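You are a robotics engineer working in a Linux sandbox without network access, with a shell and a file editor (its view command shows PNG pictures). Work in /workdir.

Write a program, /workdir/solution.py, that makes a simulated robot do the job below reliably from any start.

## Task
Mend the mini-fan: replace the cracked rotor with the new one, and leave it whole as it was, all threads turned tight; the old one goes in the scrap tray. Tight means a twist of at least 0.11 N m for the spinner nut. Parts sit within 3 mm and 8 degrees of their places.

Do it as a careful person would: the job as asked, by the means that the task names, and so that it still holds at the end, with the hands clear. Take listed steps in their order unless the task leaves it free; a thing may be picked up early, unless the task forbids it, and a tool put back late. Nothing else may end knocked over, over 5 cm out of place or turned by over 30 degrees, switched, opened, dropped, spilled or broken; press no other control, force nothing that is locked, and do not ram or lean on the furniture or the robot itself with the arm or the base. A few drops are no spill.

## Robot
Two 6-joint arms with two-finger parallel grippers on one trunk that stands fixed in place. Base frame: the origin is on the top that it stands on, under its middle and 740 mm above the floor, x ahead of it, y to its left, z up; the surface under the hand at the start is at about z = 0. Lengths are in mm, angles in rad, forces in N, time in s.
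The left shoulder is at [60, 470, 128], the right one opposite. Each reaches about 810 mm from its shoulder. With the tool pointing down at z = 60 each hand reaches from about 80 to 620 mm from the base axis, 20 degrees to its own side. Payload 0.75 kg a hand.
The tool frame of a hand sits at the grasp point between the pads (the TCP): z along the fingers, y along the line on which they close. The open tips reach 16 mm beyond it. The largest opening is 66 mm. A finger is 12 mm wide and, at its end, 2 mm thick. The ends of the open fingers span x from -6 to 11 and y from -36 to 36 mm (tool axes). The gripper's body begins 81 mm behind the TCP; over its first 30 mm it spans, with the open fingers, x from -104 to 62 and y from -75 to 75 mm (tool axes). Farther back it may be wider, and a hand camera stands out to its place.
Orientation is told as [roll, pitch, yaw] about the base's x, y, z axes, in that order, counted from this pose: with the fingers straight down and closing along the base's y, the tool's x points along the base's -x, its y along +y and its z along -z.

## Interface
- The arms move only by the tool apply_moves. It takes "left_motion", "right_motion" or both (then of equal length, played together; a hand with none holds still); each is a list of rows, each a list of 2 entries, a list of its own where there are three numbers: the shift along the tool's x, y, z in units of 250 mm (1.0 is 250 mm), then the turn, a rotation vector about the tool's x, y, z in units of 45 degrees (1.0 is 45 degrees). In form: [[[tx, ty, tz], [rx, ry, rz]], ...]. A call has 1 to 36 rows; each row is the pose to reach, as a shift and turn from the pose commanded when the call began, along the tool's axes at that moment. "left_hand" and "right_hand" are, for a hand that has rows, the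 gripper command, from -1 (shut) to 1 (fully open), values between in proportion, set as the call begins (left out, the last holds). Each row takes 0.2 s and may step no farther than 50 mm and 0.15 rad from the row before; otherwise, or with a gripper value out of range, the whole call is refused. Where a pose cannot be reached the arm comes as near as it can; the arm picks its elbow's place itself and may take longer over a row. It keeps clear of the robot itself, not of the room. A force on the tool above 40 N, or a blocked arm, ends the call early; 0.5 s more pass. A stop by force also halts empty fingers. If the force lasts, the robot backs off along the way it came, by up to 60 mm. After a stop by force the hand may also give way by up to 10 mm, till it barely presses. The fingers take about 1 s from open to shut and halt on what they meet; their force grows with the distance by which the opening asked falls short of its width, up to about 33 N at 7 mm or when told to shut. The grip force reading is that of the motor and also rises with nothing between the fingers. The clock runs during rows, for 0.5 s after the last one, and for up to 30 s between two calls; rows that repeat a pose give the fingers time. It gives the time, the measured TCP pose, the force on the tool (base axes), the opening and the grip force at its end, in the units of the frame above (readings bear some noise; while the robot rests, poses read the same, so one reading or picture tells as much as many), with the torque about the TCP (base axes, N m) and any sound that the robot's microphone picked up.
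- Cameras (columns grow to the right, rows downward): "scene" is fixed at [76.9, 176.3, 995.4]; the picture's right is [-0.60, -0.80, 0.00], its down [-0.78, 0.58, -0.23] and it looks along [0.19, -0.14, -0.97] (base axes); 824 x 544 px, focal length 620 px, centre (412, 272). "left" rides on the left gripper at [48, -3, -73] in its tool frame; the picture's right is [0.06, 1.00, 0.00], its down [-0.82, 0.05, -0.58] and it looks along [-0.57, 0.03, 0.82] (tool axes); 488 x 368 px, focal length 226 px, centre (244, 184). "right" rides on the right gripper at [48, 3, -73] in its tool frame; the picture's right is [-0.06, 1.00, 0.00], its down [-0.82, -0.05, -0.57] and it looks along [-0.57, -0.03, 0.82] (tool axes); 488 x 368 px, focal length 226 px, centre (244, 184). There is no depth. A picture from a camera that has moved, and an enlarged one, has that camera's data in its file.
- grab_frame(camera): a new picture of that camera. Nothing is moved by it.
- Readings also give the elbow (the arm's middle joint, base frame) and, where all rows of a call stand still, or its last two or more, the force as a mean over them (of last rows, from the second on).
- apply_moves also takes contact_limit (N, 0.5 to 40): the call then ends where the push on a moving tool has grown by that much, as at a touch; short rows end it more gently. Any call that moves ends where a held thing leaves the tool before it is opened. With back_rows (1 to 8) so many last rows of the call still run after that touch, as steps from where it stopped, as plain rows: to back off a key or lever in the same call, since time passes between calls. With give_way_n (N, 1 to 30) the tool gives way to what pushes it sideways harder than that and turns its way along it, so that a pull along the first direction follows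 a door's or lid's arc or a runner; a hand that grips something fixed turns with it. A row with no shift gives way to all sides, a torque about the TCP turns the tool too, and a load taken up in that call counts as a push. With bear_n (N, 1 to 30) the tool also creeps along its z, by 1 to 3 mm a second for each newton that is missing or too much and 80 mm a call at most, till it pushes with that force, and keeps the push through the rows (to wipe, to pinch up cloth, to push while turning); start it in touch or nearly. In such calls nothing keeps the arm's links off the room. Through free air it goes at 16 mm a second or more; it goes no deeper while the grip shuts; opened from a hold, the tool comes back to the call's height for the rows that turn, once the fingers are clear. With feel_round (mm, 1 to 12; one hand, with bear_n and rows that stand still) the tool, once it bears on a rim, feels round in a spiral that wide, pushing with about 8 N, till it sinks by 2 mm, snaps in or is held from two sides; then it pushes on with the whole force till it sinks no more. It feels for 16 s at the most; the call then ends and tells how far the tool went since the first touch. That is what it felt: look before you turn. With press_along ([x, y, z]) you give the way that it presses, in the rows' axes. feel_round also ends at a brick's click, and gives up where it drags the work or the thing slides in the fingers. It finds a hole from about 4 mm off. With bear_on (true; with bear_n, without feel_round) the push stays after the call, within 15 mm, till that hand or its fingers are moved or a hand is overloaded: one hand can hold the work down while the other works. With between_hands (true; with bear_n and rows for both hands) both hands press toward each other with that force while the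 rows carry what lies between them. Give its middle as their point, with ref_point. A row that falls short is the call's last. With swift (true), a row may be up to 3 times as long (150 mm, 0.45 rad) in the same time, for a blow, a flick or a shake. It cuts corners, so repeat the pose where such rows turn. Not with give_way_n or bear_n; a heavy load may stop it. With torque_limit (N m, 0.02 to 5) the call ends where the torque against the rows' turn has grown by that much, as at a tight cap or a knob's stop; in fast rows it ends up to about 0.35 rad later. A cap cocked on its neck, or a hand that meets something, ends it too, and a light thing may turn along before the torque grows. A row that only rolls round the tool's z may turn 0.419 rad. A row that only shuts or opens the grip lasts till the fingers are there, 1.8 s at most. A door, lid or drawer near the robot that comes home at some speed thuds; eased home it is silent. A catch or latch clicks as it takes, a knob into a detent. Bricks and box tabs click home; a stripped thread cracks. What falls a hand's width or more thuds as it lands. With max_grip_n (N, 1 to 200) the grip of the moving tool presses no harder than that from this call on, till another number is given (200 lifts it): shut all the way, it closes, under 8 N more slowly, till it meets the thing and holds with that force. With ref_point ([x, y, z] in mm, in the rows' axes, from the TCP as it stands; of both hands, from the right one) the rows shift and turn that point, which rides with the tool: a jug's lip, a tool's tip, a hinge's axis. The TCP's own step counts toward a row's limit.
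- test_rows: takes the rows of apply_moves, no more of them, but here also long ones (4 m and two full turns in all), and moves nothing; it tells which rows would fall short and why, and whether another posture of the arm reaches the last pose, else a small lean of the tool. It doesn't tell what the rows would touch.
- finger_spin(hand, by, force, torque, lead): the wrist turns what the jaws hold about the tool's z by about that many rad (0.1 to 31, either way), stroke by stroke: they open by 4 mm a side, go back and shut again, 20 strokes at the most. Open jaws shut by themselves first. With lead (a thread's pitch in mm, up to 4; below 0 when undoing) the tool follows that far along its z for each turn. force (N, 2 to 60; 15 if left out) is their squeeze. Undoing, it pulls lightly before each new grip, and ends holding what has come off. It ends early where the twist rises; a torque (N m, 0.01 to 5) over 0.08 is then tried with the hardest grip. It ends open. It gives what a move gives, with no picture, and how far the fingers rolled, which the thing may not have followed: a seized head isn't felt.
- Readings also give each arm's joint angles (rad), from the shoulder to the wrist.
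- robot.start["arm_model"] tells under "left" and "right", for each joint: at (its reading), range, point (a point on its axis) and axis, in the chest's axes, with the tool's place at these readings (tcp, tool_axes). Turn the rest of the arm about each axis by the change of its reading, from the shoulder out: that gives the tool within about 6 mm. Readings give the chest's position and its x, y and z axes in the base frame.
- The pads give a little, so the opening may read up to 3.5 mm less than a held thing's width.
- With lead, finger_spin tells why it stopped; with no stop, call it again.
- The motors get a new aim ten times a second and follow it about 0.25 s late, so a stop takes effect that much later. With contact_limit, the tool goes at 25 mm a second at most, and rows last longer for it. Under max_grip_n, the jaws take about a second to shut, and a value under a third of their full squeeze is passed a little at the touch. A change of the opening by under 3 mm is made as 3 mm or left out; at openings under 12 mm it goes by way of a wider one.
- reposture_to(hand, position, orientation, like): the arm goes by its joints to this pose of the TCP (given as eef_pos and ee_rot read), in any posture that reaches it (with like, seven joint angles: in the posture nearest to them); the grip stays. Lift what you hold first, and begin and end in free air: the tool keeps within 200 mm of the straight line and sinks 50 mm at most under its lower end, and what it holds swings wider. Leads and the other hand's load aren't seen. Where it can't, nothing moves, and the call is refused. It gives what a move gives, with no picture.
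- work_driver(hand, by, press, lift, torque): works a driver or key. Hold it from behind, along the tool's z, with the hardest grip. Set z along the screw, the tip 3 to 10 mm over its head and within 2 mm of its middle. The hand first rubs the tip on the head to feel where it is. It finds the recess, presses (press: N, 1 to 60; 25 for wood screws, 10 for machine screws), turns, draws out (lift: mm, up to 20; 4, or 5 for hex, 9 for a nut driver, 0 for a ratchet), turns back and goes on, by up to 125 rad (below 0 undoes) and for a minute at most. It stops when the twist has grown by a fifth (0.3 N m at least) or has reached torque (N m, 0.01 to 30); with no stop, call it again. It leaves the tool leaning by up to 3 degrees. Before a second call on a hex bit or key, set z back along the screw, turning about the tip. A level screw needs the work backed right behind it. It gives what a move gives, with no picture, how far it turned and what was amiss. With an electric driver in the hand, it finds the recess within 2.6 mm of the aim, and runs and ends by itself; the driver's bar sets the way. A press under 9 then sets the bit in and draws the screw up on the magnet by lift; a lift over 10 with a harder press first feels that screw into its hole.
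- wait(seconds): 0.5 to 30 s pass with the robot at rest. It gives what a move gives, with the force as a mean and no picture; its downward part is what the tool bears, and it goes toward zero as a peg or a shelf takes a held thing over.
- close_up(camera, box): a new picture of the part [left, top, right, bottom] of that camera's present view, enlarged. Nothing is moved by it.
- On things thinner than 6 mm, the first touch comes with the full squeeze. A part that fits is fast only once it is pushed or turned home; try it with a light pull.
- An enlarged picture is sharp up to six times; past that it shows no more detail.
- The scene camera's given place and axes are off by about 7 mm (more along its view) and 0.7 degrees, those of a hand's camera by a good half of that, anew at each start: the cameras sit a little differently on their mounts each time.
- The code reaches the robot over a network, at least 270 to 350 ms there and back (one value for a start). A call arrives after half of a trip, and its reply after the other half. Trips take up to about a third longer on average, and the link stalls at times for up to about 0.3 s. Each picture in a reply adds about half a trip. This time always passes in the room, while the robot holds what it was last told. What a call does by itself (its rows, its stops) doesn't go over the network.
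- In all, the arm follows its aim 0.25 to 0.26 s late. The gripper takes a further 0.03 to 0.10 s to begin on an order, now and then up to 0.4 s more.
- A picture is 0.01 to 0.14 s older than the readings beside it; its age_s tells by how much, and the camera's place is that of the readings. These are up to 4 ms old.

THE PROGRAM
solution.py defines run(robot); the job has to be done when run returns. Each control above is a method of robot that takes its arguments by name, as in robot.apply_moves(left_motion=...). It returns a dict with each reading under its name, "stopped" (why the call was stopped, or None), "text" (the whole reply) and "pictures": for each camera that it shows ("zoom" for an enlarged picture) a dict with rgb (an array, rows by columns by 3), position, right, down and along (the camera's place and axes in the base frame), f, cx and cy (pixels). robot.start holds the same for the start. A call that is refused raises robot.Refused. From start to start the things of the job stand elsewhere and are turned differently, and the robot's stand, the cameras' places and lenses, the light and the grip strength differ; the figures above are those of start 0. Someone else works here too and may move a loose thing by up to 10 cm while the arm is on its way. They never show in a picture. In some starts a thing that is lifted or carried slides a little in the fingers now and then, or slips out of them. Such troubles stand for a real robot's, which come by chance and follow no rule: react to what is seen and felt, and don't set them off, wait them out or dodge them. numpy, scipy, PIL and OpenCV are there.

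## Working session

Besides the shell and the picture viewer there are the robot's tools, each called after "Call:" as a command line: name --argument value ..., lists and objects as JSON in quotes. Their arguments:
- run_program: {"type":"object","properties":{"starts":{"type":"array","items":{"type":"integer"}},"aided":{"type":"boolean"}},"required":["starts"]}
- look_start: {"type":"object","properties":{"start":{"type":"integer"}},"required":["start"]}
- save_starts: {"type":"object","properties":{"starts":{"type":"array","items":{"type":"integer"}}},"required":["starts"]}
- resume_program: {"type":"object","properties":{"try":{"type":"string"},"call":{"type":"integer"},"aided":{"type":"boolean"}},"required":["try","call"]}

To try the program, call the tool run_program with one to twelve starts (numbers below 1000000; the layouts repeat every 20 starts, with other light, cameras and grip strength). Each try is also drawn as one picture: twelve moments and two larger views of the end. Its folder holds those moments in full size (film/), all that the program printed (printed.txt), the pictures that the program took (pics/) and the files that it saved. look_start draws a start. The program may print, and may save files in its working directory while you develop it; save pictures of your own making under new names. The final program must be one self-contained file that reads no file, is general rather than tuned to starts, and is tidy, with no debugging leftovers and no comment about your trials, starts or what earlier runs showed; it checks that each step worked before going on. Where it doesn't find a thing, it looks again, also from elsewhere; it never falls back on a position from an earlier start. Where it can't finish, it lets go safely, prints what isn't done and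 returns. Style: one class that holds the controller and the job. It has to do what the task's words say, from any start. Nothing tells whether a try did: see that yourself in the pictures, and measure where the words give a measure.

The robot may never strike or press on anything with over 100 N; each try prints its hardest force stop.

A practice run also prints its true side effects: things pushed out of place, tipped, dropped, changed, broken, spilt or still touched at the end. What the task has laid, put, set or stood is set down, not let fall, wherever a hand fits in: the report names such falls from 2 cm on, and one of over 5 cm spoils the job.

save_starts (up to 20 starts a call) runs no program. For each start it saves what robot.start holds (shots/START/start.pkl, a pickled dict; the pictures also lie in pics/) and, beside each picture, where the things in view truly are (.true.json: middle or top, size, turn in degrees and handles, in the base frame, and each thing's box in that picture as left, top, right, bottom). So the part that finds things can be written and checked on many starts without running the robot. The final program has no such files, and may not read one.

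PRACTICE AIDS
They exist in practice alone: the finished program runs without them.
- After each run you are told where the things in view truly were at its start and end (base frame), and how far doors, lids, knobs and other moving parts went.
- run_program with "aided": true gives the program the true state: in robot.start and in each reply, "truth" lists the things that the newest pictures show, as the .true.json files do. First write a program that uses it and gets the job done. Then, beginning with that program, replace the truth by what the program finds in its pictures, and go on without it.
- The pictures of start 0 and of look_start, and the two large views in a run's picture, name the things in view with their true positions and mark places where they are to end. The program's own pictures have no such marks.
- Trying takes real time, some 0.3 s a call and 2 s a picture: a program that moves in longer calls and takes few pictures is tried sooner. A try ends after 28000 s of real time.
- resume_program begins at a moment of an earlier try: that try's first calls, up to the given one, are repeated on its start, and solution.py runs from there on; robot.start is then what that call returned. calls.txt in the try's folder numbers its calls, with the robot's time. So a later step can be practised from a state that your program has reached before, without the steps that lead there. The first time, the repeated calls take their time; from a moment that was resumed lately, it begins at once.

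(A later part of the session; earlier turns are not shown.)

```bash
cd /workdir && cat src/a_head.py src/b_models.py src/c_vision.py
```

```text
"""Mends the mini-fan: guard, nut, collar and cracked rotor off; new rotor, collar, nut and guard on.

One hand steadies the fan by a pivot knob while the other works on the shaft. Every part is found
with the hand's own camera by fitting its circular edges, so the tool is aimed by what is seen and
not by the motors' readings alone. Lengths are in mm, angles in rad, forces in N.
"""
from types import SimpleNamespace as Bag

import cv2
import numpy as np
from scipy.spatial.transform import Rotation

UP = np.array([0.0, 0.0, 1.0])
DOWN = np.diag([-1.0, 1.0, -1.0])  # tool axes with the fingers straight down
SIDE = {"left": 1, "right": -1}


# ---------------------------------------------------------------- geometry

def unit(v):
    return v / np.maximum(np.linalg.norm(v, axis=-1, keepdims=True), 1e-12)


def length(v):
    return float(np.linalg.norm(v))


def turn(vector):
    return Rotation.from_rotvec(vector).as_matrix()


def turn_vector(matrix):
    return Rotation.from_matrix(matrix).as_rotvec()


def swing(a, b):
    """The shortest rotation that takes direction a to direction b."""
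    axis = np.cross(a, b)
    return turn(unit(axis) * np.arctan2(length(axis), a @ b))


def at_height(point, z):
    return np.array([point[0], point[1], z], float)


# ---------------------------------------------------------------- the parts' outlines

TINTED, ANY, WIRE = range(3)  # an edge with a known change of colour, any edge, a thin bright line
NEAR, FAR = 1, -1  # a ring may show only on the side that faces the camera, or only on the other
LIGHTER, DARKER = (0.33, 0.33, 0.33), (-0.33, -0.33, -0.33)
ORANGE, GOLD, BLUE = (0.7, -0.35, -0.35), (0.25, 0.45, -0.7), (-0.6, 0.0, 0.6)


def curve(points, normals, tangents, edge, side=0):
    """`edge` is ANY, WIRE, or the colour that the inside has more of than the outside."""
    n, tinted = len(points), isinstance(edge, tuple)
    return {"point": points, "normal": normals, "tangent": tangents, "side": np.full(n, side),
            "kind": np.full(n, TINTED if tinted else edge), "tint": np.tile(edge if tinted else LIGHTER, (n, 1))}


def ring(radius, z, edge, side=0):
    angles = np.linspace(0, 2 * np.pi, int(np.clip(5 * radius, 30, 150)), endpoint=False)
    normals = np.c_[np.cos(angles), np.sin(angles), 0 * angles]
    return curve(radius * normals + z * UP, normals, np.cross(UP, normals), edge, side)


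def line(a, b, outward, edge):
    points = np.linspace(a, b, 20)
    return curve(points, np.tile(outward, (20, 1)), np.tile(unit(points[1] - points[0]), (20, 1)), edge)


def outline(*curves):
    return {key: np.concatenate([c[key] for c in curves]) for key in curves[0]}


def finger_outline(gap):
    """The end, upper and lower edge of each finger as the hand's camera sees them, in tool axes."""
    edges = [((5.5, -0.1, 16), (-1, -0.1, 16), (0, -1, 0)),
             ((8.84, 3.36, 12.9), (12.47, 11.1, -5.1), (1, 0, 0)),
             ((-3.36, 0.37, 10.9), (-12.97, 3.07, -15.1), (0, -1, 0))]
    out = np.array([0, gap / 2, 0])
    return outline(*[line((a + out) * m, (b + out) * m, np.multiply(n, m), DARKER)
                     for m in ((1, 1, 1), (1, -1, 1)) for a, b, n in edges])


def finger_blocks(gap):
    """Convex blocks that cover the fingers and their carriers, in tool axes."""
    finger = [(8.5, -0.2, 16), (8.5, 2.2, 16), (-1.8, -0.2, 16), (19.5, 25, -37), (-29.5, 7.5, -60), (-10, 40, -60)]
    carrier = [(20, 22, -36), (20, 70, -36), (-25, 10, -55), (-25, 70, -55), (20, 70, -55)]
    return [(np.array(block) + [0, gap / 2, 0]) * (1, side, 1) for block in (finger, carrier) for side in (1, -1)]


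def spokes(radius, z):
    """Radial wires, as seen by a coarse search."""
    wires = ring(radius, z, WIRE)
    return dict(wires, normal=wires["tangent"], tangent=wires["normal"])


# Each outline has its origin in the middle of the thing's top and its z axis upward (the pivot's, outward).
RIM = outline(ring(77, 0, LIGHTER), ring(72.1, 0, DARKER))
PIVOT = outline(ring(9.1, 0, ANY), ring(11, -1.9, ANY))
GUARD = outline(ring(18, 0, ANY), ring(20, -2, ANY, FAR), ring(40.1, -14.5, WIRE), ring(58.2, -21.6, WIRE),
                ring(77, -32.7, BLUE))
GUARD_COARSE = outline(ring(20, -2, ANY), spokes(27, -12), spokes(33, -13), ring(40.1, -14.5, WIRE), spokes(49, -18),
                       ring(58.2, -21.6, WIRE), ring(67, -30, ANY), ring(77, -32.7, ANY))
NUT = outline(ring(14.5, 0, ORANGE, FAR), ring(14.5, 0, ANY, NEAR), ring(15, -13.5, ORANGE, NEAR))
COLLAR = outline(ring(13, 0, GOLD), ring(13, -8, GOLD, NEAR), ring(3.33, 0, ANY))
HUB = outline(ring(17.5, 0, ANY), ring(19, -1.55, ANY), ring(3.3, 0, ANY))

# Colours as (hue in degrees, its tolerance, least saturation, most saturation).
COLOURS = {"orange": (22, 10, 0.72, 1), "gold": (46, 10, 0.6, 1), "tan": (46, 11, 0.22, 0.52),
           "blue": (217, 20, 0.38, 1), "red": (358, 13, 0.55, 1)}

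RIM_HEIGHT = 93.4  # the rim's top over the table
SHAFT_TIP = 12.6  # over the rim
PIVOT_OUT, PIVOT_DROP = 91.5, 24.4  # the pivot knob's face from the fan's axis, and under the rim
BOARD_TOP, BOARD_HALF = 8.0, np.array([145.0, 360.0])
TRAY_FLOOR, TRAY_HALF = 12.0, 90.0


def make_part(name, model, colour, radius, height, width, bite, seat):
    """`width` is gripped, `bite` deep from the top; `seat` is the top's height over the rim when fitted."""
    return Bag(name=name, model=model, colour=colour, radius=radius, height=height, width=width, bite=bite, seat=seat,
               coarse=GUARD_COARSE if model is GUARD else model, pos=None, axis=UP, place="loose")


# ---------------------------------------------------------------- vision

def make_view(picture, position=None, axes=None):
    """A picture with its camera; `free` marks the pixels that the fingers don't hide."""
    if axes is None:
        position = np.array(picture["position"], float)
        axes = camera_axes(picture)
    rgb = cv2.GaussianBlur(np.asarray(picture["rgb"], np.float32), (0, 0), 0.9)
    return Bag(rgb=rgb, position=position, axes=axes, f=picture["f"], free=np.ones(rgb.shape[:2], np.uint8),
               centre=np.array([picture["cx"], picture["cy"]]) - 0.5)


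def camera_axes(picture):
    return Rotation.from_matrix([picture["right"], picture["down"], picture["along"]]).as_matrix()


def project(view, points):
    q = (points - view.position) @ view.axes.T
    return view.centre + view.f * q[..., :2] / np.maximum(q[..., 2:], 1.0)


def sample(image, pixels):
    pixels = pixels.astype(np.float32)
    return cv2.remap(image, pixels[..., 0], pixels[..., 1], cv2.INTER_LINEAR, borderValue=0)


def hide(view, points):
    hull = cv2.convexHull(np.round(project(view, points)).astype(np.int32))
    cv2.fillConvexPoly(view.free, hull, 0)
    cv2.polylines(view.free, [hull], True, 0, 3)


def find_edges(view, model, pos, axes, reach):
    """Looks across each visible point of the model for the edges nearby.

    Gives their offsets in pixels, their weights, and how the offset changes with the pose.
    """
    points = pos + model["point"] @ axes.T
    normals = model["normal"] @ axes.T
    facing = np.sum(normals * unit(view.position - points), 1) * model["side"]
    pixels = project(view, points)
    keep = ((model["side"] == 0) | (facing > 0.05)) & (sample(view.free, pixels[None])[0] > 0)
    if keep.sum() < 6:
        return None
    points, normals, pixels = points[keep], normals[keep], pixels[keep]
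    along = unit(project(view, points + 0.1 * model["tangent"][keep] @ axes.T) - pixels)
    across = np.c_[along[:, 1], -along[:, 0]]
    across *= np.sign(np.sum(across * (project(view, points + 0.1 * normals) - pixels), 1))[:, None]
    scale = np.median(view.f / np.maximum((points - view.position) @ view.axes[2], 1.0))
    wire = max(1, round(0.9 * scale + 0.5))
    half = int(np.clip(reach * scale, 3, 80)) + 2
    grid = pixels[:, None] + np.arange(-half, half + 1.0)[:, None] * across[:, None]
    profile = sum(sample(view.rgb, grid + k * along[:, None]) for k in (-1.5, 0, 1.5)) / 3
    profile /= profile.mean((1, 2), keepdims=True) + 15
    step = (np.roll(profile, 1, 1) - np.roll(profile, -1, 1)) / 2
    grey = profile.mean(2)
    ridge = 0.2 * (2 * grey - np.roll(grey, wire, 1) - np.roll(grey, -wire, 1))
    ridge[:, :wire] = ridge[:, -wire:] = 0
    kind = model["kind"][keep, None]
    response = np.where(kind == TINTED, np.einsum("nmc,nc->nm", step, model["tint"][keep]),
                        np.where(kind == WIRE, ridge, np.sqrt((step ** 2).mean(2))))
    free = sample(view.free, grid) > 0
    free &= np.roll(free, 2, 1) & np.roll(free, -2, 1)
    free[:, 0] = free[:, -1] = False
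    response = np.where(free, np.maximum(response, 0), 0)

    a, b, c = response[:, :-2], response[:, 1:-1], response[:, 2:]
    strength = np.where((b > a) & (b >= c) & (b > 0.012) & (a > 0) & (c > 0), b, 0)
    offset = np.arange(1 - half, half) + 0.5 * (a - c) / np.minimum(a - 2 * b + c, -1e-9)
    best = np.argsort(-strength, 1)[:, :4]
    strength, offset = np.take_along_axis(strength, best, 1), np.take_along_axis(offset, best, 1)
    weight = strength / (strength + 0.03) * np.sqrt(strength / (strength[:, :1] + 1e-9))
    moves = [np.broadcast_to(e, points.shape) for e in np.eye(3)] + [np.cross(e, points - pos) for e in np.eye(3)]
    slope = np.stack([np.sum(across * (project(view, points + 1e-3 * m) - pixels), 1) for m in moves], 1) / 1e-3
    return Bag(offset=np.where(strength > 0, offset, 1e3), weight=weight, slope=slope,
               pixels=pixels, across=across, index=np.flatnonzero(keep))


def fit(views, model, pos, axes, spread, lean):
    """Fits the model's place and the lean of its z axis to the edges in the views.

    `spread` and `lean` say how far off the given pose may be. The score is the share of the
    visible outline that lies on an edge.
    """
    rng = np.random.default_rng(0)
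    first_pos, first_axis = np.array(pos, float), axes[:, 2]
    pos = first_pos.copy()
    reach = 2 * spread + lean * np.abs(model["point"]).max()
    for round_ in range(7):
        edges = [e for e in (find_edges(v, model, pos, axes, reach) for v in views) if e]
        if sum((e.weight[:, 0] > 0).sum() for e in edges) < 12:
            return Bag(pos=first_pos, axis=first_axis, score=0.0, count=0)
        basis = np.zeros((6, 5))
        basis[:3, :3], basis[3:, 3:] = np.eye(3) * spread, axes[:, :2] * lean
        offset, weight = np.vstack([e.offset for e in edges]), np.vstack([e.weight for e in edges])
        slope = np.vstack([e.slope for e in edges]) @ basis
        gone = np.r_[(pos - first_pos) / spread, np.cross(first_axis, axes[:, 2]) @ axes[:, :2] / lean]
        x, tolerance = np.zeros(5), 3.0 if round_ < 2 else 1.8
        if round_ < 2:
            picks = rng.choice(weight.size, (1200, 5), p=weight.ravel() / weight.sum(dtype=float))
            rows = slope[picks // 4].transpose(0, 2, 1)
            trials = np.linalg.solve(rows @ rows.transpose(0, 2, 1) + np.eye(5),
                                     rows @ offset.ravel()[picks][..., None] - gone[:, None])[..., 0]
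            trials[0] = 0
            some = slice(None, None, 1 + len(slope) // 300)
            miss = ((trials @ slope[some].T)[..., None] - offset[some]).astype(np.float32)
            votes = (weight[some] * np.maximum(0, 1 - (miss / tolerance) ** 2)).max(2).sum(1)
            x = trials[np.argmax(votes * (1 - 0.01 * ((trials + gone) ** 2).sum(1)))]
        for _ in range(6):
            miss = offset - (slope @ x)[:, None]
            trust = weight * np.maximum(0, 1 - (miss / tolerance) ** 2) ** 2
            chosen = np.arange(len(trust)), np.argmax(trust, 1)
            trust, miss = trust[chosen], miss[chosen]
            x = np.linalg.solve(slope.T @ (slope * trust[:, None]) + 2 * np.eye(5),
                                slope.T @ (trust * offset[chosen]) - 2 * gone)
        pos, axes = pos + (basis @ x)[:3], turn((basis @ x)[3:]) @ axes
        reach = max(0.35 * reach, 0.8)
    good = (trust > 0) & (np.abs(miss) < 1.1)
    return Bag(pos=pos, axis=axes[:, 2], score=good.mean(), count=good.sum())


def flatten(view, centre, axes, radius, grain):
    """The view redrawn on the plane through `centre`, at `grain` mm a pixel, and where it is valid."""
    n = int(np.ceil(radius / grain))
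    steps = np.arange(-n, n + 1) * grain
    points = centre + steps[None, :, None] * axes[:, 0] + steps[:, None, None] * axes[:, 1]
    pixels = project(view, points)
    coarse = grain * view.f / length(centre - view.position)
    rgb = cv2.GaussianBlur(view.rgb, (0, 0), 0.4 * coarse) if coarse > 1.5 else view.rgb
    valid = (sample(view.free, pixels) > 0) & ((points - view.position) @ view.axes[2] > 10)
    return sample(rgb, pixels), cv2.erode(valid.astype(np.uint8), np.ones((3, 3), np.uint8)).astype(np.float32)


def best_places(score, centre, axes, grain, radius, apart):
    """The highest separate peaks of a map made by flatten, as (score, place)."""
    n = len(score) // 2
    rows, columns = np.mgrid[-n:n + 1, -n:n + 1] * grain
    score = np.where(np.hypot(rows, columns) <= radius, score, -1.0)
    places = []
    for _ in range(4):
        k = np.unravel_index(np.argmax(score), score.shape)
        if score[k] <= 0:
            break
        places.append((float(score[k]), centre + columns[k] * axes[:, 0] + rows[k] * axes[:, 1]))
        score[np.hypot(rows - rows[k], columns - columns[k]) < apart] = -1.0
    return places


def search_outline(view, model, centre, axes, radius):
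    """Places near `centre` where the picture's edges run as the model's do."""
    size = np.abs(model["point"][:, :2]).max()
    grain = 0.35 + size / 90
    n = int(np.ceil(size / grain)) + 1
    shown = (model["side"] * (model["normal"] @ axes.T @ (view.position - centre)) >= 0)
    heights = np.round(model["point"][:, 2] / (3 * grain)).astype(int)
    total = 0
    for height in np.unique(heights[shown]):
        chosen = shown & (heights == height)
        points, normals = model["point"][chosen], model["normal"][chosen]
        rgb, valid = flatten(view, centre + points[:, 2].mean() * axes[:, 2], axes, radius + size, grain)
        rgb = np.log(rgb + 20)
        doubled = (cv2.Sobel(rgb, -1, 1, 0) + 1j * cv2.Sobel(rgb, -1, 0, 1)) ** 2
        parts = [cv2.GaussianBlur(p.sum(2) * valid, (0, 0), 1.2) for p in (doubled.real, doubled.imag, abs(doubled))]
        kernel = np.zeros((2 * n + 1, 2 * n + 1), np.complex64)
        cells = np.round(points[:, :2] / grain).astype(int) + n
        np.add.at(kernel, (cells[:, 1], cells[:, 0]), (normals[:, 0] + 1j * normals[:, 1]) ** 2)
        for field, weights in ((parts[0], kernel.real), (parts[1], kernel.imag)):
            total = total + cv2.filter2D(field / (parts[2] + 0.1), -1, weights.copy(), borderType=cv2.BORDER_CONSTANT)
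    return best_places(total / shown.sum(), centre, axes, grain, radius, 0.3 * size)


def has_colour(rgb, colour):
    hue, tolerance, least, most = COLOURS[colour]
    hsv = cv2.cvtColor(rgb / 255, cv2.COLOR_RGB2HSV)
    return ((np.abs((hsv[..., 0] - hue + 180) % 360 - 180) < tolerance) & (hsv[..., 1] > least)
            & (hsv[..., 1] <= most) & (hsv[..., 2] > 0.15))


def search_colour(view, colour, size, centre, radius, square=False):
    """Places near `centre` with a level patch of that colour and half-width, and none of it around.

    The dark arms and a rotor in front of the patch count neither for a place nor against it.
    """
    grain = 1 + size / 40
    rgb, valid = flatten(view, centre, np.eye(3), radius + 1.4 * size, grain)
    patch = has_colour(rgb, colour)
    hidden = (valid == 0) | (rgb.max(2) < 50) | has_colour(rgb, "tan")
    field = np.where(hidden & ~patch, 0.25, patch * valid).astype(np.float32)
    n = int(1.4 * size / grain)
    rows, columns = np.abs(np.mgrid[-n:n + 1, -n:n + 1]) * grain / size
    distance = np.maximum(rows, columns) if square else np.hypot(rows, columns)
    inside, around = distance <= 1, (distance > 1.05) & (distance < 1.4)
    score = cv2.filter2D(field, -1, inside / inside.sum() - around / around.sum())
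    return best_places(score, centre, np.eye(3), grain, radius, size)
```

```bash
cd /workdir && cat src/d_arm.py && sed -n 1,330p src/e_job.py
```

```text
# ---------------------------------------------------------------- the arms

# Friction keeps a joint short of its command by about this much when it turns up or down.
LAG_UP = np.array([0.003, 0.011, 0.003, 0.005, 0.006, 0.006])
LAG_DOWN = np.array([-0.002, -0.025, -0.007, -0.003, -0.004, -0.004])
TIPS = 16.0  # the fingertips beyond the TCP
FULL_GAP = 66.0


def arm_chain(model, chest):
    moving = np.ptp(model["range"], axis=1) > 0
    return Bag(moving=moving, at=np.array(model["at"])[moving], points=np.array(model["point"])[moving] + chest,
               axes=unit(np.array(model["axis"]))[moving], limits=np.array(model["range"])[moving],
               tcp=np.array(model["tcp"]) + chest, tool=turn(turn_vector(np.transpose(model["tool_axes"]))))


def forward(chain, joints):
    """The tool's place and axes, and their Jacobian."""
    rotation, shift, lines = np.eye(3), np.zeros(3), []
    for point, axis, step in zip(chain.points, chain.axes, turn(chain.axes * (joints - chain.at)[:, None])):
        lines.append((rotation @ point + shift, rotation @ axis))
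        shift, rotation = shift + rotation @ (point - step @ point), rotation @ step
    pos = rotation @ chain.tcp + shift
    points, axes = np.transpose(lines, (1, 0, 2))
    return pos, rotation @ chain.tool, np.c_[np.cross(axes, pos - points), axes].T


def inverse(chain, pos, axes, joints):
    weights = np.repeat([1.0, 200.0], 3)
    for _ in range(40):
        now, now_axes, jacobian = forward(chain, joints)
        error = weights * np.r_[pos - now, turn_vector(axes @ now_axes.T)]
        if np.abs(error).max() < 1e-3:
            break
        jacobian = weights[:, None] * jacobian
        step = np.linalg.solve(jacobian.T @ jacobian + 4 * np.eye(6), jacobian.T @ error)
        joints = np.clip(joints + step * min(1, 0.3 / np.abs(step).max()), *chain.limits.T)
    return joints


def row(shift=(0, 0, 0), rotation=(0, 0, 0)):
    return [[float(v) / 250 for v in shift], [float(v) / (np.pi / 4) for v in rotation]]


def upright(yaw=0.0):
    return turn(yaw * UP) @ DOWN


def distance_to_path(point, a, b):
    point, a, b = point[:2], a[:2], b[:2]
    share = np.clip((point - a) @ (b - a) / max((b - a) @ (b - a), 1e-9), 0, 1)
    return length(a + share * (b - a) - point)


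# ---------------------------------------------------------------- the controller and the job

class FanRepair:
    """A step that doesn't work raises RuntimeError and is tried again from a fresh look."""

    def __init__(self, robot):
        self.robot = robot
        self.readings = robot.start
        self.left, self.right = self.make_hand("left"), self.make_hand("right")
        self.worker = self.helper = None
        self.guard = make_part("guard", GUARD, None, 77, 42, 40, 9.5, 37.6)
        self.nut = make_part("nut", NUT, "orange", 15, 14, 30, 9.5, 16.6)
        self.collar = make_part("collar", COLLAR, "gold", 13, 8, 26, 6, 2.6)
        self.old = make_part("cracked rotor", HUB, "tan", 67, 24, 38, 7.5, -5.4)
        self.new = make_part("new rotor", HUB, "blue", 67, 24, 38, 7.5, -5.4)
        self.parts = [self.guard, self.nut, self.collar, self.old, self.new]
        for part in self.parts[:4]:
            part.place = "fan"
        self.fan = Bag(pos=None, axis=UP, steadied=False)  # pos is the middle of the rim
        self.board = self.tray = None
        self.scene_error = np.zeros(3)

    def make_hand(self, name):
        """`lean` turns the tool's axes as read into those that its camera finds; `aim` is the joints' command."""
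        start = self.robot.start
        hand = Bag(name=name, side=SIDE[name], lean=np.eye(3), held=None, grasp=None, camera_error=np.zeros(3),
                   chain=arm_chain(start["arm_model"][name], np.array(start["chest position"])))
        pos, axes = self.pose(hand)
        picture = start["pictures"][name]
        hand.camera_pos, hand.camera_axes = axes.T @ (picture["position"] - pos), camera_axes(picture) @ axes
        hand.aim = self.joints(hand)
        return hand

    # ------------------------------------------------------------ moving

    def call(self, control, **arguments):
        try:
            reply = getattr(self.robot, control)(**arguments)
        except self.robot.Refused as refusal:
            raise RuntimeError(f"{control} was refused: {refusal}") from refusal
        if "left_eef_pos" in reply:
            self.readings = reply
        return reply

    def read(self, hand, key):
        return np.array(self.readings[f"{hand.name}_{key}"], float)

    def pose(self, hand):
        axes = Rotation.from_euler("xyz", self.read(hand, "ee_rot")).as_matrix() @ DOWN
        return self.read(hand, "eef_pos"), hand.lean @ axes

    def joints(self, hand):
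        pos, axes = self.pose(hand)
        return inverse(hand.chain, pos, hand.lean.T @ axes, self.read(hand, "joint angles")[hand.chain.moving])

    def send(self, hand, rows, gap=None, **options):
        options[f"{hand.name}_motion"] = rows
        if gap is not None:
            options[f"{hand.name}_hand"] = float(np.clip(2 * gap / FULL_GAP - 1, -1, 1))
        reply = self.call("apply_moves", **options)
        if hand.held and self.read(hand, "finger_gap") < hand.held.width - 9:
            part, hand.held = hand.held, None
            part.place = "loose"
            hand.aim = self.joints(hand)
            raise RuntimeError(f"the {part.name} left the fingers")
        return reply

    def move(self, hand, pos, axes=None, pace=36.0, **options):
        """Goes straight to a pose, with each joint's command ahead of it by its lag. True if nothing stopped it."""
        first, first_axes = self.pose(hand)
        rotation = np.zeros(3) if axes is None else turn_vector(axes @ first_axes.T)
        count = int(min(35, 1 + np.ceil(1.57 * max(length(pos - first) / pace, length(rotation) / 0.11))))
        start = joints = moved = self.joints(hand)
        lag, way, aims = hand.aim - start, np.zeros(6), [hand.aim]
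        for share in (1 - np.cos(np.pi * np.arange(1, count + 1) / count)) / 2:
            between = hand.lean.T @ turn(share * rotation) @ first_axes
            joints = inverse(hand.chain, first + share * (pos - first), between, joints)
            turning = (np.abs(joints - moved) > 0.0015) | (np.sign(joints - moved) == way)
            way = np.where(turning, np.sign(joints - moved), way)
            moved = np.where(turning, joints, moved)
            lag = np.where(way > 0, LAG_UP, np.where(way < 0, LAG_DOWN, lag))
            aims.append(moved + lag)
        poses = [forward(hand.chain, aim)[:2] for aim in aims]
        origin, frame = poses[0]
        rows = [row(frame.T @ (p - origin), turn_vector(frame.T @ a)) for p, a in poses[1:]]
        reply = self.send(hand, rows + rows[-1:], **options)
        now = self.joints(hand)
        if reply["stopped"]:
            hand.aim = now
            return False
        lag = np.clip(aims[-1] - now, LAG_DOWN - 0.003, LAG_UP + 0.003)
        sliding = (np.sign(now - start) == way) & (np.abs(now - start) > 0.004)
        hand.aim = now + np.where(sliding, 0.7 * np.where(way > 0, LAG_UP, LAG_DOWN) + 0.3 * lag, lag)
        return True

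    def reach(self, hand, pos, axes=None, within=2.0, **options):
        """Moves to a pose in free air and makes up for what it falls short."""
        for _ in range(4):
            if not self.move(hand, pos, axes, **options):
                raise RuntimeError(f"the {hand.name} hand was stopped on its way")
            miss = length(self.pose(hand)[0] - pos)
            if miss < within:
                return
        if miss > within + 12:
            raise RuntimeError(f"the {hand.name} hand can't reach {np.round(pos)}")

    def travel(self, hand, pos, axes, within=5.0):
        """Goes up, across and down, as low as clears the things on the way."""
        here = self.pose(hand)[0]
        part = hand.held
        hang = TIPS + (part.height - part.bite if part else 0)
        height = max(70, 58 + hang)
        if self.fan.pos is not None and distance_to_path(self.fan.pos, here, pos) < 115 + (part.radius if part else 40):
            tops = [SHAFT_TIP] + [p.seat + 3 * (p is self.nut) for p in self.parts if p.place == "fan"]
            height = self.fan.pos[2] + max(tops) + hang + 12
        if length((pos - here)[:2]) > 12:
            if here[2] < height - 3:
                self.reach(hand, at_height(here, height), within=6)
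            if pos[2] < height - 3:
                self.reach(hand, at_height(pos, height), axes, within=8)
        self.reach(hand, pos, axes, within)

    def rest(self, hand):
        self.travel(hand, np.array([130.0, 290.0 * hand.side, 200.0]), upright(), within=15)

    def set_gap(self, hand, gap):
        self.send(hand, [row()], gap)
        if abs(self.read(hand, "finger_gap") - gap) > 2:
            self.send(hand, [row()] * 3)
        return float(self.read(hand, "finger_gap"))

    def roll(self, hand, angle, step=0.35, pause=0, **options):
        """Turns the wrist alone; a positive angle is clockwise from above. Gives the angle that it made."""
        before = self.joints(hand)[5]
        count = int(np.ceil(abs(angle) / step))
        rows = [row(rotation=(0, 0, angle * (i + 1) / count)) for i in range(count)]
        self.send(hand, [row()] * pause + rows + rows[-1:], **options)
        hand.aim[5] = self.joints(hand)[5]
        return before - hand.aim[5]

    # ------------------------------------------------------------ looking

    def look(self, hand, target=None, size=None):
        """A view from the hand's camera, enlarged round `target` if one is given."""
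        if target is None:
            picture = self.call("grab_frame", camera=hand.name)["pictures"][hand.name]
        else:
            pos, axes = self.pose(hand)
            whole = self.robot.start["pictures"][hand.name]
            q = hand.camera_axes @ (axes.T @ (target - pos) - hand.camera_pos - hand.camera_error)
            full = np.array(whole["rgb"].shape[1::-1], float)
            half = full / 2 * np.clip(2 * whole["f"] * size / max(q[2], 1) / full[1], 1 / 6, 1)
            middle = np.clip(whole["f"] * q[:2] / max(q[2], 1) + [whole["cx"], whole["cy"]], half, full - half)
            box = [int(v) for v in np.r_[middle - half, middle + half]]
            picture = self.call("close_up", camera=hand.name, box=box)["pictures"]["zoom"]
        axes = camera_axes(picture).T @ hand.camera_axes
        pos = picture["position"] - axes @ hand.camera_pos
        axes = hand.lean @ axes
        view = make_view(picture, pos + axes @ (hand.camera_pos + hand.camera_error), hand.camera_axes @ axes.T)
        view.tool, view.tool_axes, view.whole = pos, axes, view.free.copy()
        for block in finger_blocks(self.read(hand, "finger_gap")):
            hide(view, pos + block @ axes.T)
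        return view

    def look_at_scene(self):
        view = make_view(self.call("grab_frame", camera="scene")["pictures"]["scene"])
        view.position -= self.scene_error
        return view

    def calibrate(self, hand):
        """Finds where the hand's camera truly sits, from where it sees the fingers."""
        for yaw in (0.0, 0.5, -0.5, 1.0):
            self.reach(hand, np.array([130.0, 290.0 * hand.side, 200.0]), upright(yaw * hand.side), 15, gap=FULL_GAP)
            pos, axes = self.pose(hand)
            view = self.look(hand, pos + 8 * axes[:, 2], 42)
            view.free = view.whole
            found = fit([view], finger_outline(FULL_GAP), view.tool, view.tool_axes, 6.5, 0.003)
            if found.score > 0.75:
                hand.camera_error -= view.tool_axes.T @ (found.pos - view.tool)
                return
        raise RuntimeError(f"the {hand.name} camera doesn't show the fingers")

    def detect(self, view, model, coarse, guess, axis, radius, enough=0.55):
        """The best fit of an outline within `radius` of the guess, or None."""
        axes = swing(UP, axis)
        best = None
        for _, place in search_outline(view, coarse, guess, axes, radius)[:2]:
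            found = fit([view], model, place, axes, 5.0, 0.07)
            if found.score > enough and found.count > 25 and (best is None or found.count > best.count):
                best = found
                if found.score > 0.8:
                    break
        return best

    def level_on_fan(self, hand, view, found, over_rim):
        """Takes the fan's axis as the true vertical, and corrects the hand's lean and the fan's place by it."""
        correction = swing(found.axis, UP)
        hand.lean = correction @ hand.lean
        self.fan.pos = view.tool + correction @ (found.pos - view.tool) - over_rim * UP
        for part in self.parts:
            if part.place == "fan":
                part.pos, part.axis = self.fan.pos + part.seat * UP, UP

    def see_rim(self):
        view = self.look(self.worker)
        enough = 0.3 if self.worker.held in (self.old, self.new, self.guard) else 0.5
        found = fit([view], RIM, self.fan.pos, np.eye(3), 2.5, 0.025)
        if found.score < enough:
            found = self.detect(view, RIM, RIM, self.fan.pos, UP, 40 if self.fan.steadied else 120, enough)
        if found is None:
            raise RuntimeError("the fan's rim isn't in sight")
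        self.level_on_fan(self.worker, view, found, 0)

    def see_close(self, hand, part, spread=2.5, lean=0.05):
        """Measures a part that is about where it is thought to be. False if it isn't there."""
        view = self.look(hand, part.pos - 4 * part.axis, min(part.width, 2 * part.radius) / 2 + 10) \
            if part is not self.guard else self.look(hand)
        found = fit([view], part.model, part.pos, swing(UP, part.axis), spread, lean)
        if found.score < 0.6:
            found = self.detect(view, part.model, part.coarse, part.pos, part.axis, 14)
        if found is None or (part.colour and self.colour_share(view, part, found) < 0.4):
            return False
        part.pos, part.axis = found.pos, found.axis
        if part is self.guard and part.place == "fan":
            self.level_on_fan(hand, view, found, part.seat)
        return True

    @staticmethod
    def colour_share(view, part, found):
        points = found.pos + ring(0.33 * part.width, 0, ANY)["point"] @ swing(UP, found.axis).T
        return has_colour(sample(view.rgb, project(view, points)[None]), part.colour).mean()

    def see_in_hand(self, hand):
        """Measures how the held part sits in the fingers."""
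        part = hand.held
        pos, axes = self.pose(hand)
        part.pos, part.axis = pos + axes @ hand.grasp.pos, axes @ hand.grasp.axis
        if not self.see_close(hand, part):
            raise RuntimeError(f"the {part.name} has shifted in the fingers")
        hand.grasp = Bag(pos=axes.T @ (part.pos - pos), axis=axes.T @ part.axis)

    def candidates(self, view, part, centre, radius):
        if part is self.guard:
            return [place for score, place in search_outline(view, part.coarse, centre, np.eye(3), radius) if score > 0.12]
        found = search_colour(view, part.colour, part.radius, centre - 0.4 * part.height * UP, radius)
        return [at_height(place, centre[2]) for score, place in found if score > 0.15]

    def guesses(self, hand, part):
        """Where a part may be: where it was, then wherever the cameras show something like it."""
        top = RIM_HEIGHT + part.seat if part.place == "fan" else BOARD_TOP + part.height
        if part.pos is not None:
            yield at_height(part.pos, part.pos[2] if abs(part.pos[2] - top) < 20 else top)
        middle = np.array([280.0, 0.0, top])
        self.rest(hand)
        yield from self.candidates(self.look_at_scene(), part, middle, 580)[:2]
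        for x, y in ((130, 290), (130, 90), (300, 290), (300, 90), (20, 200)):
            self.travel(hand, np.array([x, y * hand.side, 190.0]), upright(), within=15)
            yield from self.candidates(self.look(hand), part, np.array([x + 60, y * hand.side, top]), 280)[:1]

    def hover(self, hand, part, clear, within=2.0):
        """Brings the fingertips `clear` over the part's top, the tool along its axis."""
        axes = swing(UP, part.axis) @ upright(self.free_yaw(hand, part.pos))
        aside = 0 if part is self.nut else 1.5
        self.travel(hand, part.pos + (TIPS + clear) * part.axis - aside * axes[:, 0], axes, within)

    def free_yaw(self, hand, pos):
        """The hand's bracket juts out ahead; near the leaflet it is turned to the side."""
        return 1.1 * hand.side if self.board is not None and pos[0] > self.board[0] + 70 else 0.0

    def in_reach(self, hand, pos, height=70.0):
        shoulder = hand.chain.points[1]
        return 150 < length((pos - shoulder)[:2]) < np.sqrt(598 ** 2 - (height + 200 - shoulder[2]) ** 2)

    def find(self, hand, part):
        """Finds a loose part, or the guard on the fan, and leaves the hand close over it."""
        for guess in self.guesses(hand, part):
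            for _ in range(3):
                if not self.in_reach(hand, guess, guess[2] + 25):
                    break
                part.pos, part.axis = guess, UP
                self.hover(hand, part, 18 if part.place == "fan" else 50, within=6)
                view = self.look(hand)
                found = self.detect(view, part.model, part.coarse, guess, UP, 45)
                if found and (not part.colour or self.colour_share(view, part, found) > 0.4):
                    part.pos, part.axis = found.pos, found.axis
                    if part.place == "fan":
                        self.level_on_fan(hand, view, found, part.seat)
                    self.hover(hand, part, 10)
                    if self.see_close(hand, part, 4.0, 0.07):
                        return
                    continue
                nearby = self.candidates(view, part, guess, 140)
                if not nearby or length(nearby[0] - guess) < 15:
                    break
                guess = nearby[0]
        raise RuntimeError(f"the {part.name} wasn't found")

    def survey(self):
        """Finds the fan, the new rotor and the tray, and gives each hand its role."""
        for hand in (self.left, self.right):
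            self.calibrate(hand)
        middle = np.array([330.0, 0.0, RIM_HEIGHT + self.guard.seat])
        views = [self.look_at_scene(), self.look(self.left), self.look(self.right)]
        places = [p for view in views for p in search_outline(view, GUARD_COARSE, middle, np.eye(3), 330)]
        if not places:
            raise RuntimeError("the fan wasn't found")
        self.guard.pos = max(places, key=lambda p: p[0])[1]
        self.fan.pos = at_height(self.guard.pos, RIM_HEIGHT)
        self.worker, self.helper = (self.left, self.right) if self.fan.pos[1] > 15 else (self.right, self.left)
        rotors = [p for view in views for p in search_colour(view, "blue", self.new.radius, at_height(middle, 22), 580)]
        if rotors:
            self.new.pos = at_height(max(rotors, key=lambda p: p[0])[1], BOARD_TOP + self.new.height)
        self.set_gap(self.worker, FULL_GAP)
        self.find(self.worker, self.guard)
        self.board = self.fan.pos.copy()
        in_scene = search_outline(views[0], GUARD_COARSE, self.guard.pos, np.eye(3), 40)
        if in_scene and in_scene[0][0] > 0.22:
            self.scene_error = in_scene[0][1] - self.guard.pos
        trays = [p for view in views for p in search_colour(view, "red", TRAY_HALF, at_height(middle, 28), 580, True)]
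        if not trays:
            raise RuntimeError("the scrap tray wasn't found")
        self.tray = max(trays, key=lambda p: p[0])[1] - self.scene_error

    # ------------------------------------------------------------ handling

    def grasp(self, hand, part):
        """Takes the part that the hand hovers over."""
        self.set_gap(hand, part.width + 14)
        for _ in range(3):
```

```bash
cd /workdir && sed -n 330,800p src/e_job.py; cat dev/wrap.py dev/build.py dev/show.py
```

```text
        for _ in range(3):
            self.hover(hand, part, 5, within=1.5)
            if not self.see_close(hand, part):
                raise RuntimeError(f"the {part.name} is no longer under the hand")
            pos, axes = self.pose(hand)
            if length((axes.T @ (part.pos - pos))[:2]) < 3.5:
                break
        axes = swing(-axes[:, 2], part.axis) @ axes
        aside = 0 if part is self.nut else 1.5
        target = part.pos + (TIPS - part.bite) * part.axis - aside * axes[:, 0]
        for _ in range(3):
            self.move(hand, target, axes, pace=8)
            if length(self.pose(hand)[0] - target) < 1.5:
                break
        gap = self.set_gap(hand, 0)
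        if not part.width - 5 < gap < part.width + 2:
            self.set_gap(hand, part.width + 14)
            raise RuntimeError(f"the fingers didn't close on the {part.name}")
        pos, axes = self.pose(hand)
        hand.held, hand.grasp = part, Bag(pos=axes.T @ (part.pos - pos) * (1, 0, 1), axis=axes.T @ part.axis)

    def release(self, hand, place):
        part, hand.held = hand.held, None
        pos, axes = self.pose(hand)
        part.pos, part.axis, part.place = pos + axes @ hand.grasp.pos, UP, place
        self.set_gap(hand, part.width + 12)
        self.reach(hand, pos - (part.bite + 14) * axes[:, 2], within=5)

    def tool_for(self, hand, top, yaw=None):
        """The tool pose that holds the part upright with the middle of its top at `top`."""
        axes = self.pose(hand)[1] if yaw is None else upright(yaw)
        axes = swing(axes @ hand.grasp.axis, UP) @ axes
        return top - axes @ hand.grasp.pos, axes

    def free_spot(self, part, near, hands):
        """The level, empty spot nearest to `near` that these hands reach."""
        taken = [(np.zeros(3), 52), (self.fan.pos, 100)] + [(h.chain.points[0], 108) for h in (self.left, self.right)]
        taken += [(p.pos, p.radius + 8) for p in self.parts if p.place == "loose" and p is not part and p.pos is not None]
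        room = max(part.radius, 26) + 8
        spots = [np.array([x, y, 0.0]) for x in range(20, 400, 6) for y in range(-360, 361, 6)]
        for spot in sorted(spots, key=lambda s: length((s - near)[:2])):
            inward = BOARD_HALF - np.abs(spot - self.board)[:2]
            if ((inward.min() > part.radius + 8 or inward[0] < -part.radius - 8)
                    and all(length((spot - pos)[:2]) > radius + room for pos, radius in taken)
                    and np.abs(spot - self.tray)[:2].max() > TRAY_HALF + part.radius + 14
                    and all(self.in_reach(hand, spot, 100) for hand in hands)):
                return at_height(spot, BOARD_TOP if inward.min() > 0 else 0)
        raise RuntimeError(f"there is no room for the {part.name}")

    def touch_down(self, hand, spot):
        """Lowers the held part on to a spot. Gives how far over the spot's height it came to rest."""
        part = hand.held
        pos, axes = self.tool_for(hand, spot + part.height * UP, 0.0)
        self.travel(hand, pos + 30 * UP, axes)
        self.see_in_hand(hand)
        pos, axes = self.tool_for(hand, spot + part.height * UP)
        self.move(hand, pos + 20 * UP, axes, pace=8, contact_limit=8)
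        for depth in (16, 30):
            self.move(hand, pos - depth * UP, axes, pace=4, contact_limit=4)
            over = self.pose(hand)[0][2] - pos[2]
            if over > 4 - depth:
                break
        return over

    def park(self, hand, near, hands=()):
        self.touch_down(hand, self.free_spot(hand.held, near, (hand,) + hands))
        self.release(hand, "loose")

    def parking_place(self, part):
        side = self.worker.side
        if part is self.guard:
            return np.array([self.board[0] - 240, self.board[1] / 2 + 220 * side, 0])
        if part in (self.nut, self.collar):
            return self.board + [-118, side * (110 if part is self.nut else 165), 0]
        return np.array([self.board[0] - 230, -30 * side, 0])

    # ------------------------------------------------------------ the helper's hold

    def steady_fan(self):
        """The helper takes the fan by the pivot knob on its own side."""
        hand = self.helper
        out = np.array([0.0, hand.side, 0.0])
        axes = turn(-hand.side * np.pi / 2 * UP) @ turn([0, -np.radians(58), 0]) @ DOWN
        face = self.fan.pos + PIVOT_OUT * out - PIVOT_DROP * UP
        self.reach(hand, face + 110 * out + 130 * UP, axes, 10, gap=44)
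        for back, radius in ((55, 45), (26, 15), (26, 15), (26, 15)):
            tips = face - 10 * out - 2 * UP
            self.reach(hand, tips - (TIPS + back) * axes[:, 2] - 2.5 * axes[:, 0], axes)
            found = self.detect(self.look(hand, face, radius + 16), PIVOT, PIVOT, face, out, radius, 0.7)
            if found is None:
                raise RuntimeError("the fan's pivot knob wasn't found")
            moved, face = length(found.pos - face), found.pos
            if back < 30 and moved < 4:
                break
        self.reach(hand, face - 10 * out - 2 * UP - TIPS * axes[:, 2] - 2.5 * axes[:, 0], axes, 1.5, pace=10)
        if not 17 < self.set_gap(hand, 0) < 26:
            self.let_fan_go()
            raise RuntimeError("the fingers didn't close on the pivot knob")
        self.fan.steadied = True

    def ease_hold(self):
        """Lets the fan settle on its foot and takes it again."""
        self.set_gap(self.helper, 30)
        if not 17 < self.set_gap(self.helper, 0) < 26:
            self.let_fan_go()
            self.steady_fan()

    def let_fan_go(self):
        hand = self.helper
        self.set_gap(hand, 44)
        self.fan.steadied = False
        pos, axes = self.pose(hand)
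        self.reach(hand, pos - 60 * axes[:, 2], within=6)
        self.reach(hand, pos + [0, 110 * hand.side, 130], within=10)
        self.rest(hand)

    # ------------------------------------------------------------ taking the fan apart

    def remove_guard(self):
        hand, guard = self.worker, self.guard
        self.find(hand, guard)
        self.grasp(hand, guard)
        pos = self.pose(hand)[0]
        for lift in (6, 12, 18, 24):
            self.move(hand, pos + lift * UP, pace=4)
            if "pop" in str(self.readings.get("heard")):
                break
        guard.place = "hand"
        self.ease_hold()
        self.reach(hand, pos + 36 * UP, within=4)
        self.see_rim()
        self.park(hand, self.parking_place(guard))

    def stroke_range(self):
        """The wrist's angles between which the worker's bracket keeps clear of the helper."""
        hand = self.worker
        x_axis = self.pose(hand)[1][:, 0]
        ahead = self.joints(hand)[5] - np.arctan2(-x_axis[1], -x_axis[0])
        low, high = sorted((ahead - 0.5 * hand.side, ahead + 2.6 * hand.side))
        return max(low, hand.chain.limits[5, 0] + 0.08), min(high, hand.chain.limits[5, 1] - 0.08)

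    def wind_to(self, angle, **options):
        return self.roll(self.worker, self.joints(self.worker)[5] - angle, **options)

    def over_shaft(self, part):
        """Goes over a part on the shaft and measures the fan and the part."""
        hand = self.worker
        part.pos, part.axis = self.fan.pos + part.seat * UP, UP
        self.set_gap(hand, part.width + 14)
        self.travel(hand, self.fan.pos + (max(part.seat, SHAFT_TIP) + TIPS + 16) * UP, upright())
        self.see_rim()
        if not self.see_close(hand, part, 3.0, 0.02):
            raise RuntimeError(f"the {part.name} isn't on the shaft")
        return part.pos[2] - self.fan.pos[2] - part.seat

    def remove_nut(self):
        hand, nut = self.worker, self.nut
        self.over_shaft(nut)
        self.grasp(hand, nut)
        low, high = self.stroke_range()
        turned = -self.wind_to(high, step=0.15)
        while turned < 7 * 2 * np.pi:
            hand.held = None
            self.wind_to(low, pause=3, gap=nut.width + 10)
            self.set_gap(hand, 0)
            hand.held = nut
            turned -= self.wind_to(high)
        nut.place = "hand"
        self.reach(hand, self.pose(hand)[0] + 25 * UP, pace=5)
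        self.see_rim()
        self.park(hand, self.parking_place(nut))

    def lift_off(self, part):
        hand = self.worker
        self.over_shaft(part)
        self.grasp(hand, part)
        part.place = "hand"
        self.reach(hand, self.pose(hand)[0] + (SHAFT_TIP - part.seat + part.height + 12) * UP, pace=8, within=4)

    def remove_collar(self):
        self.lift_off(self.collar)
        self.park(self.worker, self.parking_place(self.collar))

    def remove_old_rotor(self):
        self.lift_off(self.old)
        if self.worker is self.right:
            self.scrap()
        else:
            self.park(self.worker, self.parking_place(self.old), (self.right,))

    def take(self, hand, part):
        self.set_gap(hand, FULL_GAP)
        self.find(hand, part)
        self.grasp(hand, part)
        part.place = "hand"

    def pass_new_rotor(self):
        """Brings the new rotor to where the right hand reaches it."""
        if self.worker is self.right:
            self.rest(self.right)
            self.take(self.left, self.new)
            self.park(self.left, self.parking_place(self.new), (self.right,))
            self.rest(self.left)

    def scrap(self):
        hand = self.right
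        self.touch_down(hand, at_height(self.tray, TRAY_FLOOR))
        self.release(hand, "tray")

    # ------------------------------------------------------------ the job

    def steps(self):
        return [self.survey, self.pass_new_rotor, self.steady_fan, self.remove_guard, self.remove_nut,
                self.remove_collar, self.remove_old_rotor]

    def run(self):
        for step in self.steps():
            step()


def run(robot):
    FanRepair(robot).run()

# ================= development wrapper =================
import pickle, base64, sys, traceback, time
np.set_printoptions(precision=1, suppress=True, linewidth=250)
_S = Bag(n=0, fits=[], view=None, log=[], pics=0, job=None)
_fit, _make_view, _Fan = fit, make_view, FanRepair

def _who(k=2):
    f = sys._getframe(k); names = []
    while f and len(names) < 3:
        n = f.f_code.co_name
        if n not in ('call', 'send', 'run', '_dev', 'look', 'attempt', '<listcomp>') and not n.startswith('_'): names.append(n)
        if n == 'run': break
        f = f.f_back
    return '<'.join(names)

def make_view(picture, *a):
    v = _make_view(picture, *a); v.n = _S.n; v.raw = picture['rgb']; _S.views[_S.n] = v; return v
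_S.views = {}

def fit(views, model, pos, axes, spread, lean):
    F = _fit(views, model, pos, axes, spread, lean); v = views[0]
    name = next((k for k, m in globals().items() if m is model), 'fingers')
    tool = f' tool={v.tool_axes.T @ (F.pos - v.tool)} lean={np.degrees((v.tool_axes.T @ F.axis)[:2])}' if hasattr(v, 'tool') else ''
    print(f'     fit#{v.n} {name} s={F.score:.2f}/{F.count} pos={F.pos} d={F.pos - pos} ax={np.degrees(F.axis[:2])}{tool}')
    _S.fits.append(dict(n=v.n, name=name, pos=F.pos, axis=F.axis, score=F.score, prior=(np.array(pos), axes, spread, lean)))
    return F

def _truth(r):
    t = r.get('truth'); t = t['things'] if isinstance(t, dict) else t
    return {x['name']: x for x in t or [] if 'centre' in x}

class FanRepair(_Fan):
    def call(self, control, **k):
        _S.n += 1
        r = _Fan.call(self, control, **k)
        _S.log.append((_S.n, control, k, {a: b for a, b in r.items() if a != 'pictures'}))
        if control in ('grab_frame', 'close_up'):
            T = _truth(r)
            if T and TRUTH: print('     truth', ' '.join(f"{n.split()[-1] if 'rotor' not in n else n[:3]}{x['centre']}y{x['yaw']:.0f}t{x['tilt']}".replace('.0', '').replace(' ', '') for n, x in T.items() if n.split()[-1] in ('rotor', 'nut', 'collar', 'guard', 'mini-fan')))
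            return r
        h = 'left' if 'left_motion' in k or k.get('hand') == 'left' else 'right' if control != 'wait' else self.worker.name
        std = ('stops so far', 't', 'text', 'pictures', 'truth', 'chest position', 'chest axes', 'stopped')
        extra = {a: b for a, b in r.items() if a not in std and not a.startswith(('left_', 'right_')) and not a.startswith('stopped in') and 'joints allow' not in a}
        opt = {a: b for a, b in k.items() if not a.endswith('_motion') and not a.endswith('_hand')}
        f = sys._getframe(2); d = f" e={np.array(r[h + '_eef_pos']) - f.f_locals['pos']}" if f.f_code.co_name == 'move' else ''
        print(f"{_S.n:3d} {h[0]} {_who(1)} p={np.array(r[h + '_eef_pos'])}{d} q6={r[h + '_joint angles'][6]:.2f} F={np.array(r[h + '_ft_force'])} Mz={r[h + '_moment'][2]} gap={r[h + '_finger_gap']}", opt or '', (r['stopped'] or '')[:110], str(extra)[:260] if extra else '')
        return r

    def _state(self):
        return pickle.dumps(dict(n=_S.n, start=self._start, vars={a: b for a, b in vars(self).items() if a not in ('robot', '_start')}))

def _dev(robot):
    if STATE:
        st = pickle.loads(base64.b64decode(STATE)); job = FanRepair.__new__(FanRepair); vars(job).update(st['vars'])
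        robot.start = dict(st['start']); job.robot = robot; _S.n = st['n']
        robot.start['pictures'] = {c: dict(p, rgb=np.zeros(p['rgb'] + (3,), np.uint8)) for c, p in st['start']['pictures'].items()}
        job._start = st['start']
        job.guard.model, job.guard.coarse, job.nut.model, job.nut.coarse, job.collar.model, job.collar.coarse = GUARD, GUARD_COARSE, NUT, NUT, COLLAR, COLLAR
        job.old.model = job.old.coarse = job.new.model = job.new.coarse = HUB
    else:
        job = FanRepair(robot)
        job._start = dict(pictures={c: dict(p, rgb=p['rgb'].shape[:2]) for c, p in robot.start['pictures'].items()})
    all_steps = job.steps(); names = [s.__name__ for s in all_steps]
    chosen = all_steps[names.index(FIRST) if FIRST in names else len(names) if FIRST else 0:names.index(LAST) + 1 if LAST else None]
    def wrap(step):
        seen = []
        def _go():
            print(f'==== {step.__name__} from call {_S.n} t={job.readings["t"]}')
            if not seen: open(f'state_{step.__name__}.pkl', 'wb').write(job._state())
            seen.append(1)
            try: return step()
            except RuntimeError as e: print('!!!! ', e, '@', ' '.join(f'{f.name}:{f.lineno}' for f in traceback.extract_tb(e.__traceback__)[1:])); raise
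        _go.__name__ = step.__name__; _go.__doc__ = step.__doc__
        return _go
    FanRepair.steps = lambda self: [wrap(s) for s in chosen]
    try:
        job.run()
        open('state_end.pkl', 'wb').write(job._state())
        if 'extra' in globals(): extra(job)
    except Exception: traceback.print_exc(file=sys.stdout)
    finally:
        V = {n: dict({a: b for a, b in vars(v).items() if a not in ('rgb', 'whole', 'raw', 'free')}, raw=cv2.imencode('.png', v.raw)[1], free=cv2.imencode('.png', v.free)[1]) for n, v in _S.views.items()}
        pickle.dump(dict(views=V, fits=_S.fits, log=_S.log), open('dbg.pkl', 'wb'))
        print('calls', _S.n, 't', job.readings['t'])

def run(robot): _dev(robot)
"""build.py final | build.py [--resume RUN STATE] [--first S] [--last S] [--extra FILE] [--truth]"""
import sys,glob,base64,pickle,argparse
src=''.join(open(f).read() for f in sorted(glob.glob('/workdir/src/*.py')))
if sys.argv[1:]==['final']: open('/workdir/solution.py','w').write(src); sys.exit()
ap=argparse.ArgumentParser(); ap.add_argument('--resume',nargs=2); ap.add_argument('--first'); ap.add_argument('--last'); ap.add_argument('--extra'); ap.add_argument('--truth',action='store_true'); a=ap.parse_args()
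st=None
if a.resume:
    raw=open(glob.glob(f'/workdir/runs/{a.resume[0]}*/state_{a.resume[1]}.pkl')[0],'rb').read(); st=base64.b64encode(raw).decode(); print('resume at call',pickle.loads(raw)['n'])
    a.first=a.first or a.resume[1]
t=src+open('/workdir/dev/wrap.py').read()+(open(a.extra).read() if a.extra else '')+f'\nFIRST={a.first!r}; LAST={a.last!r}; TRUTH={a.truth}\nSTATE={st!r}\n'
open('/workdir/solution.py','w').write(t); compile(t,'s','exec')
exec(open('/workdir/dev/lib.py').read())
D=dbg(sys.argv[1]); k=float(sys.argv[2]); ims=[]; ns=[]
for a in sys.argv[3:]:
    lo,hi=(map(int,a.split('-')) if '-' in a else (int(a),int(a))); ns+=[n for n in D.views if lo<=n<=hi]
for n in ns:
    v=D.views[n]; F=[f for f in D.fits if f['n']==n and f['name']!='fingers']; kk=k*488/v.rgb.shape[1]
    if F: f=max(F,key=lambda f:f['score']); ims.append(draw(v,globals()[f['name']],f['pos'],f['axis'],kk,f"{n} {f['name']} {f['score']:.2f}"))
    else: ims.append(draw(v,k=kk,text=str(n)))
sheet(ims,min(len(ims),int(1960/(488*k))))
```

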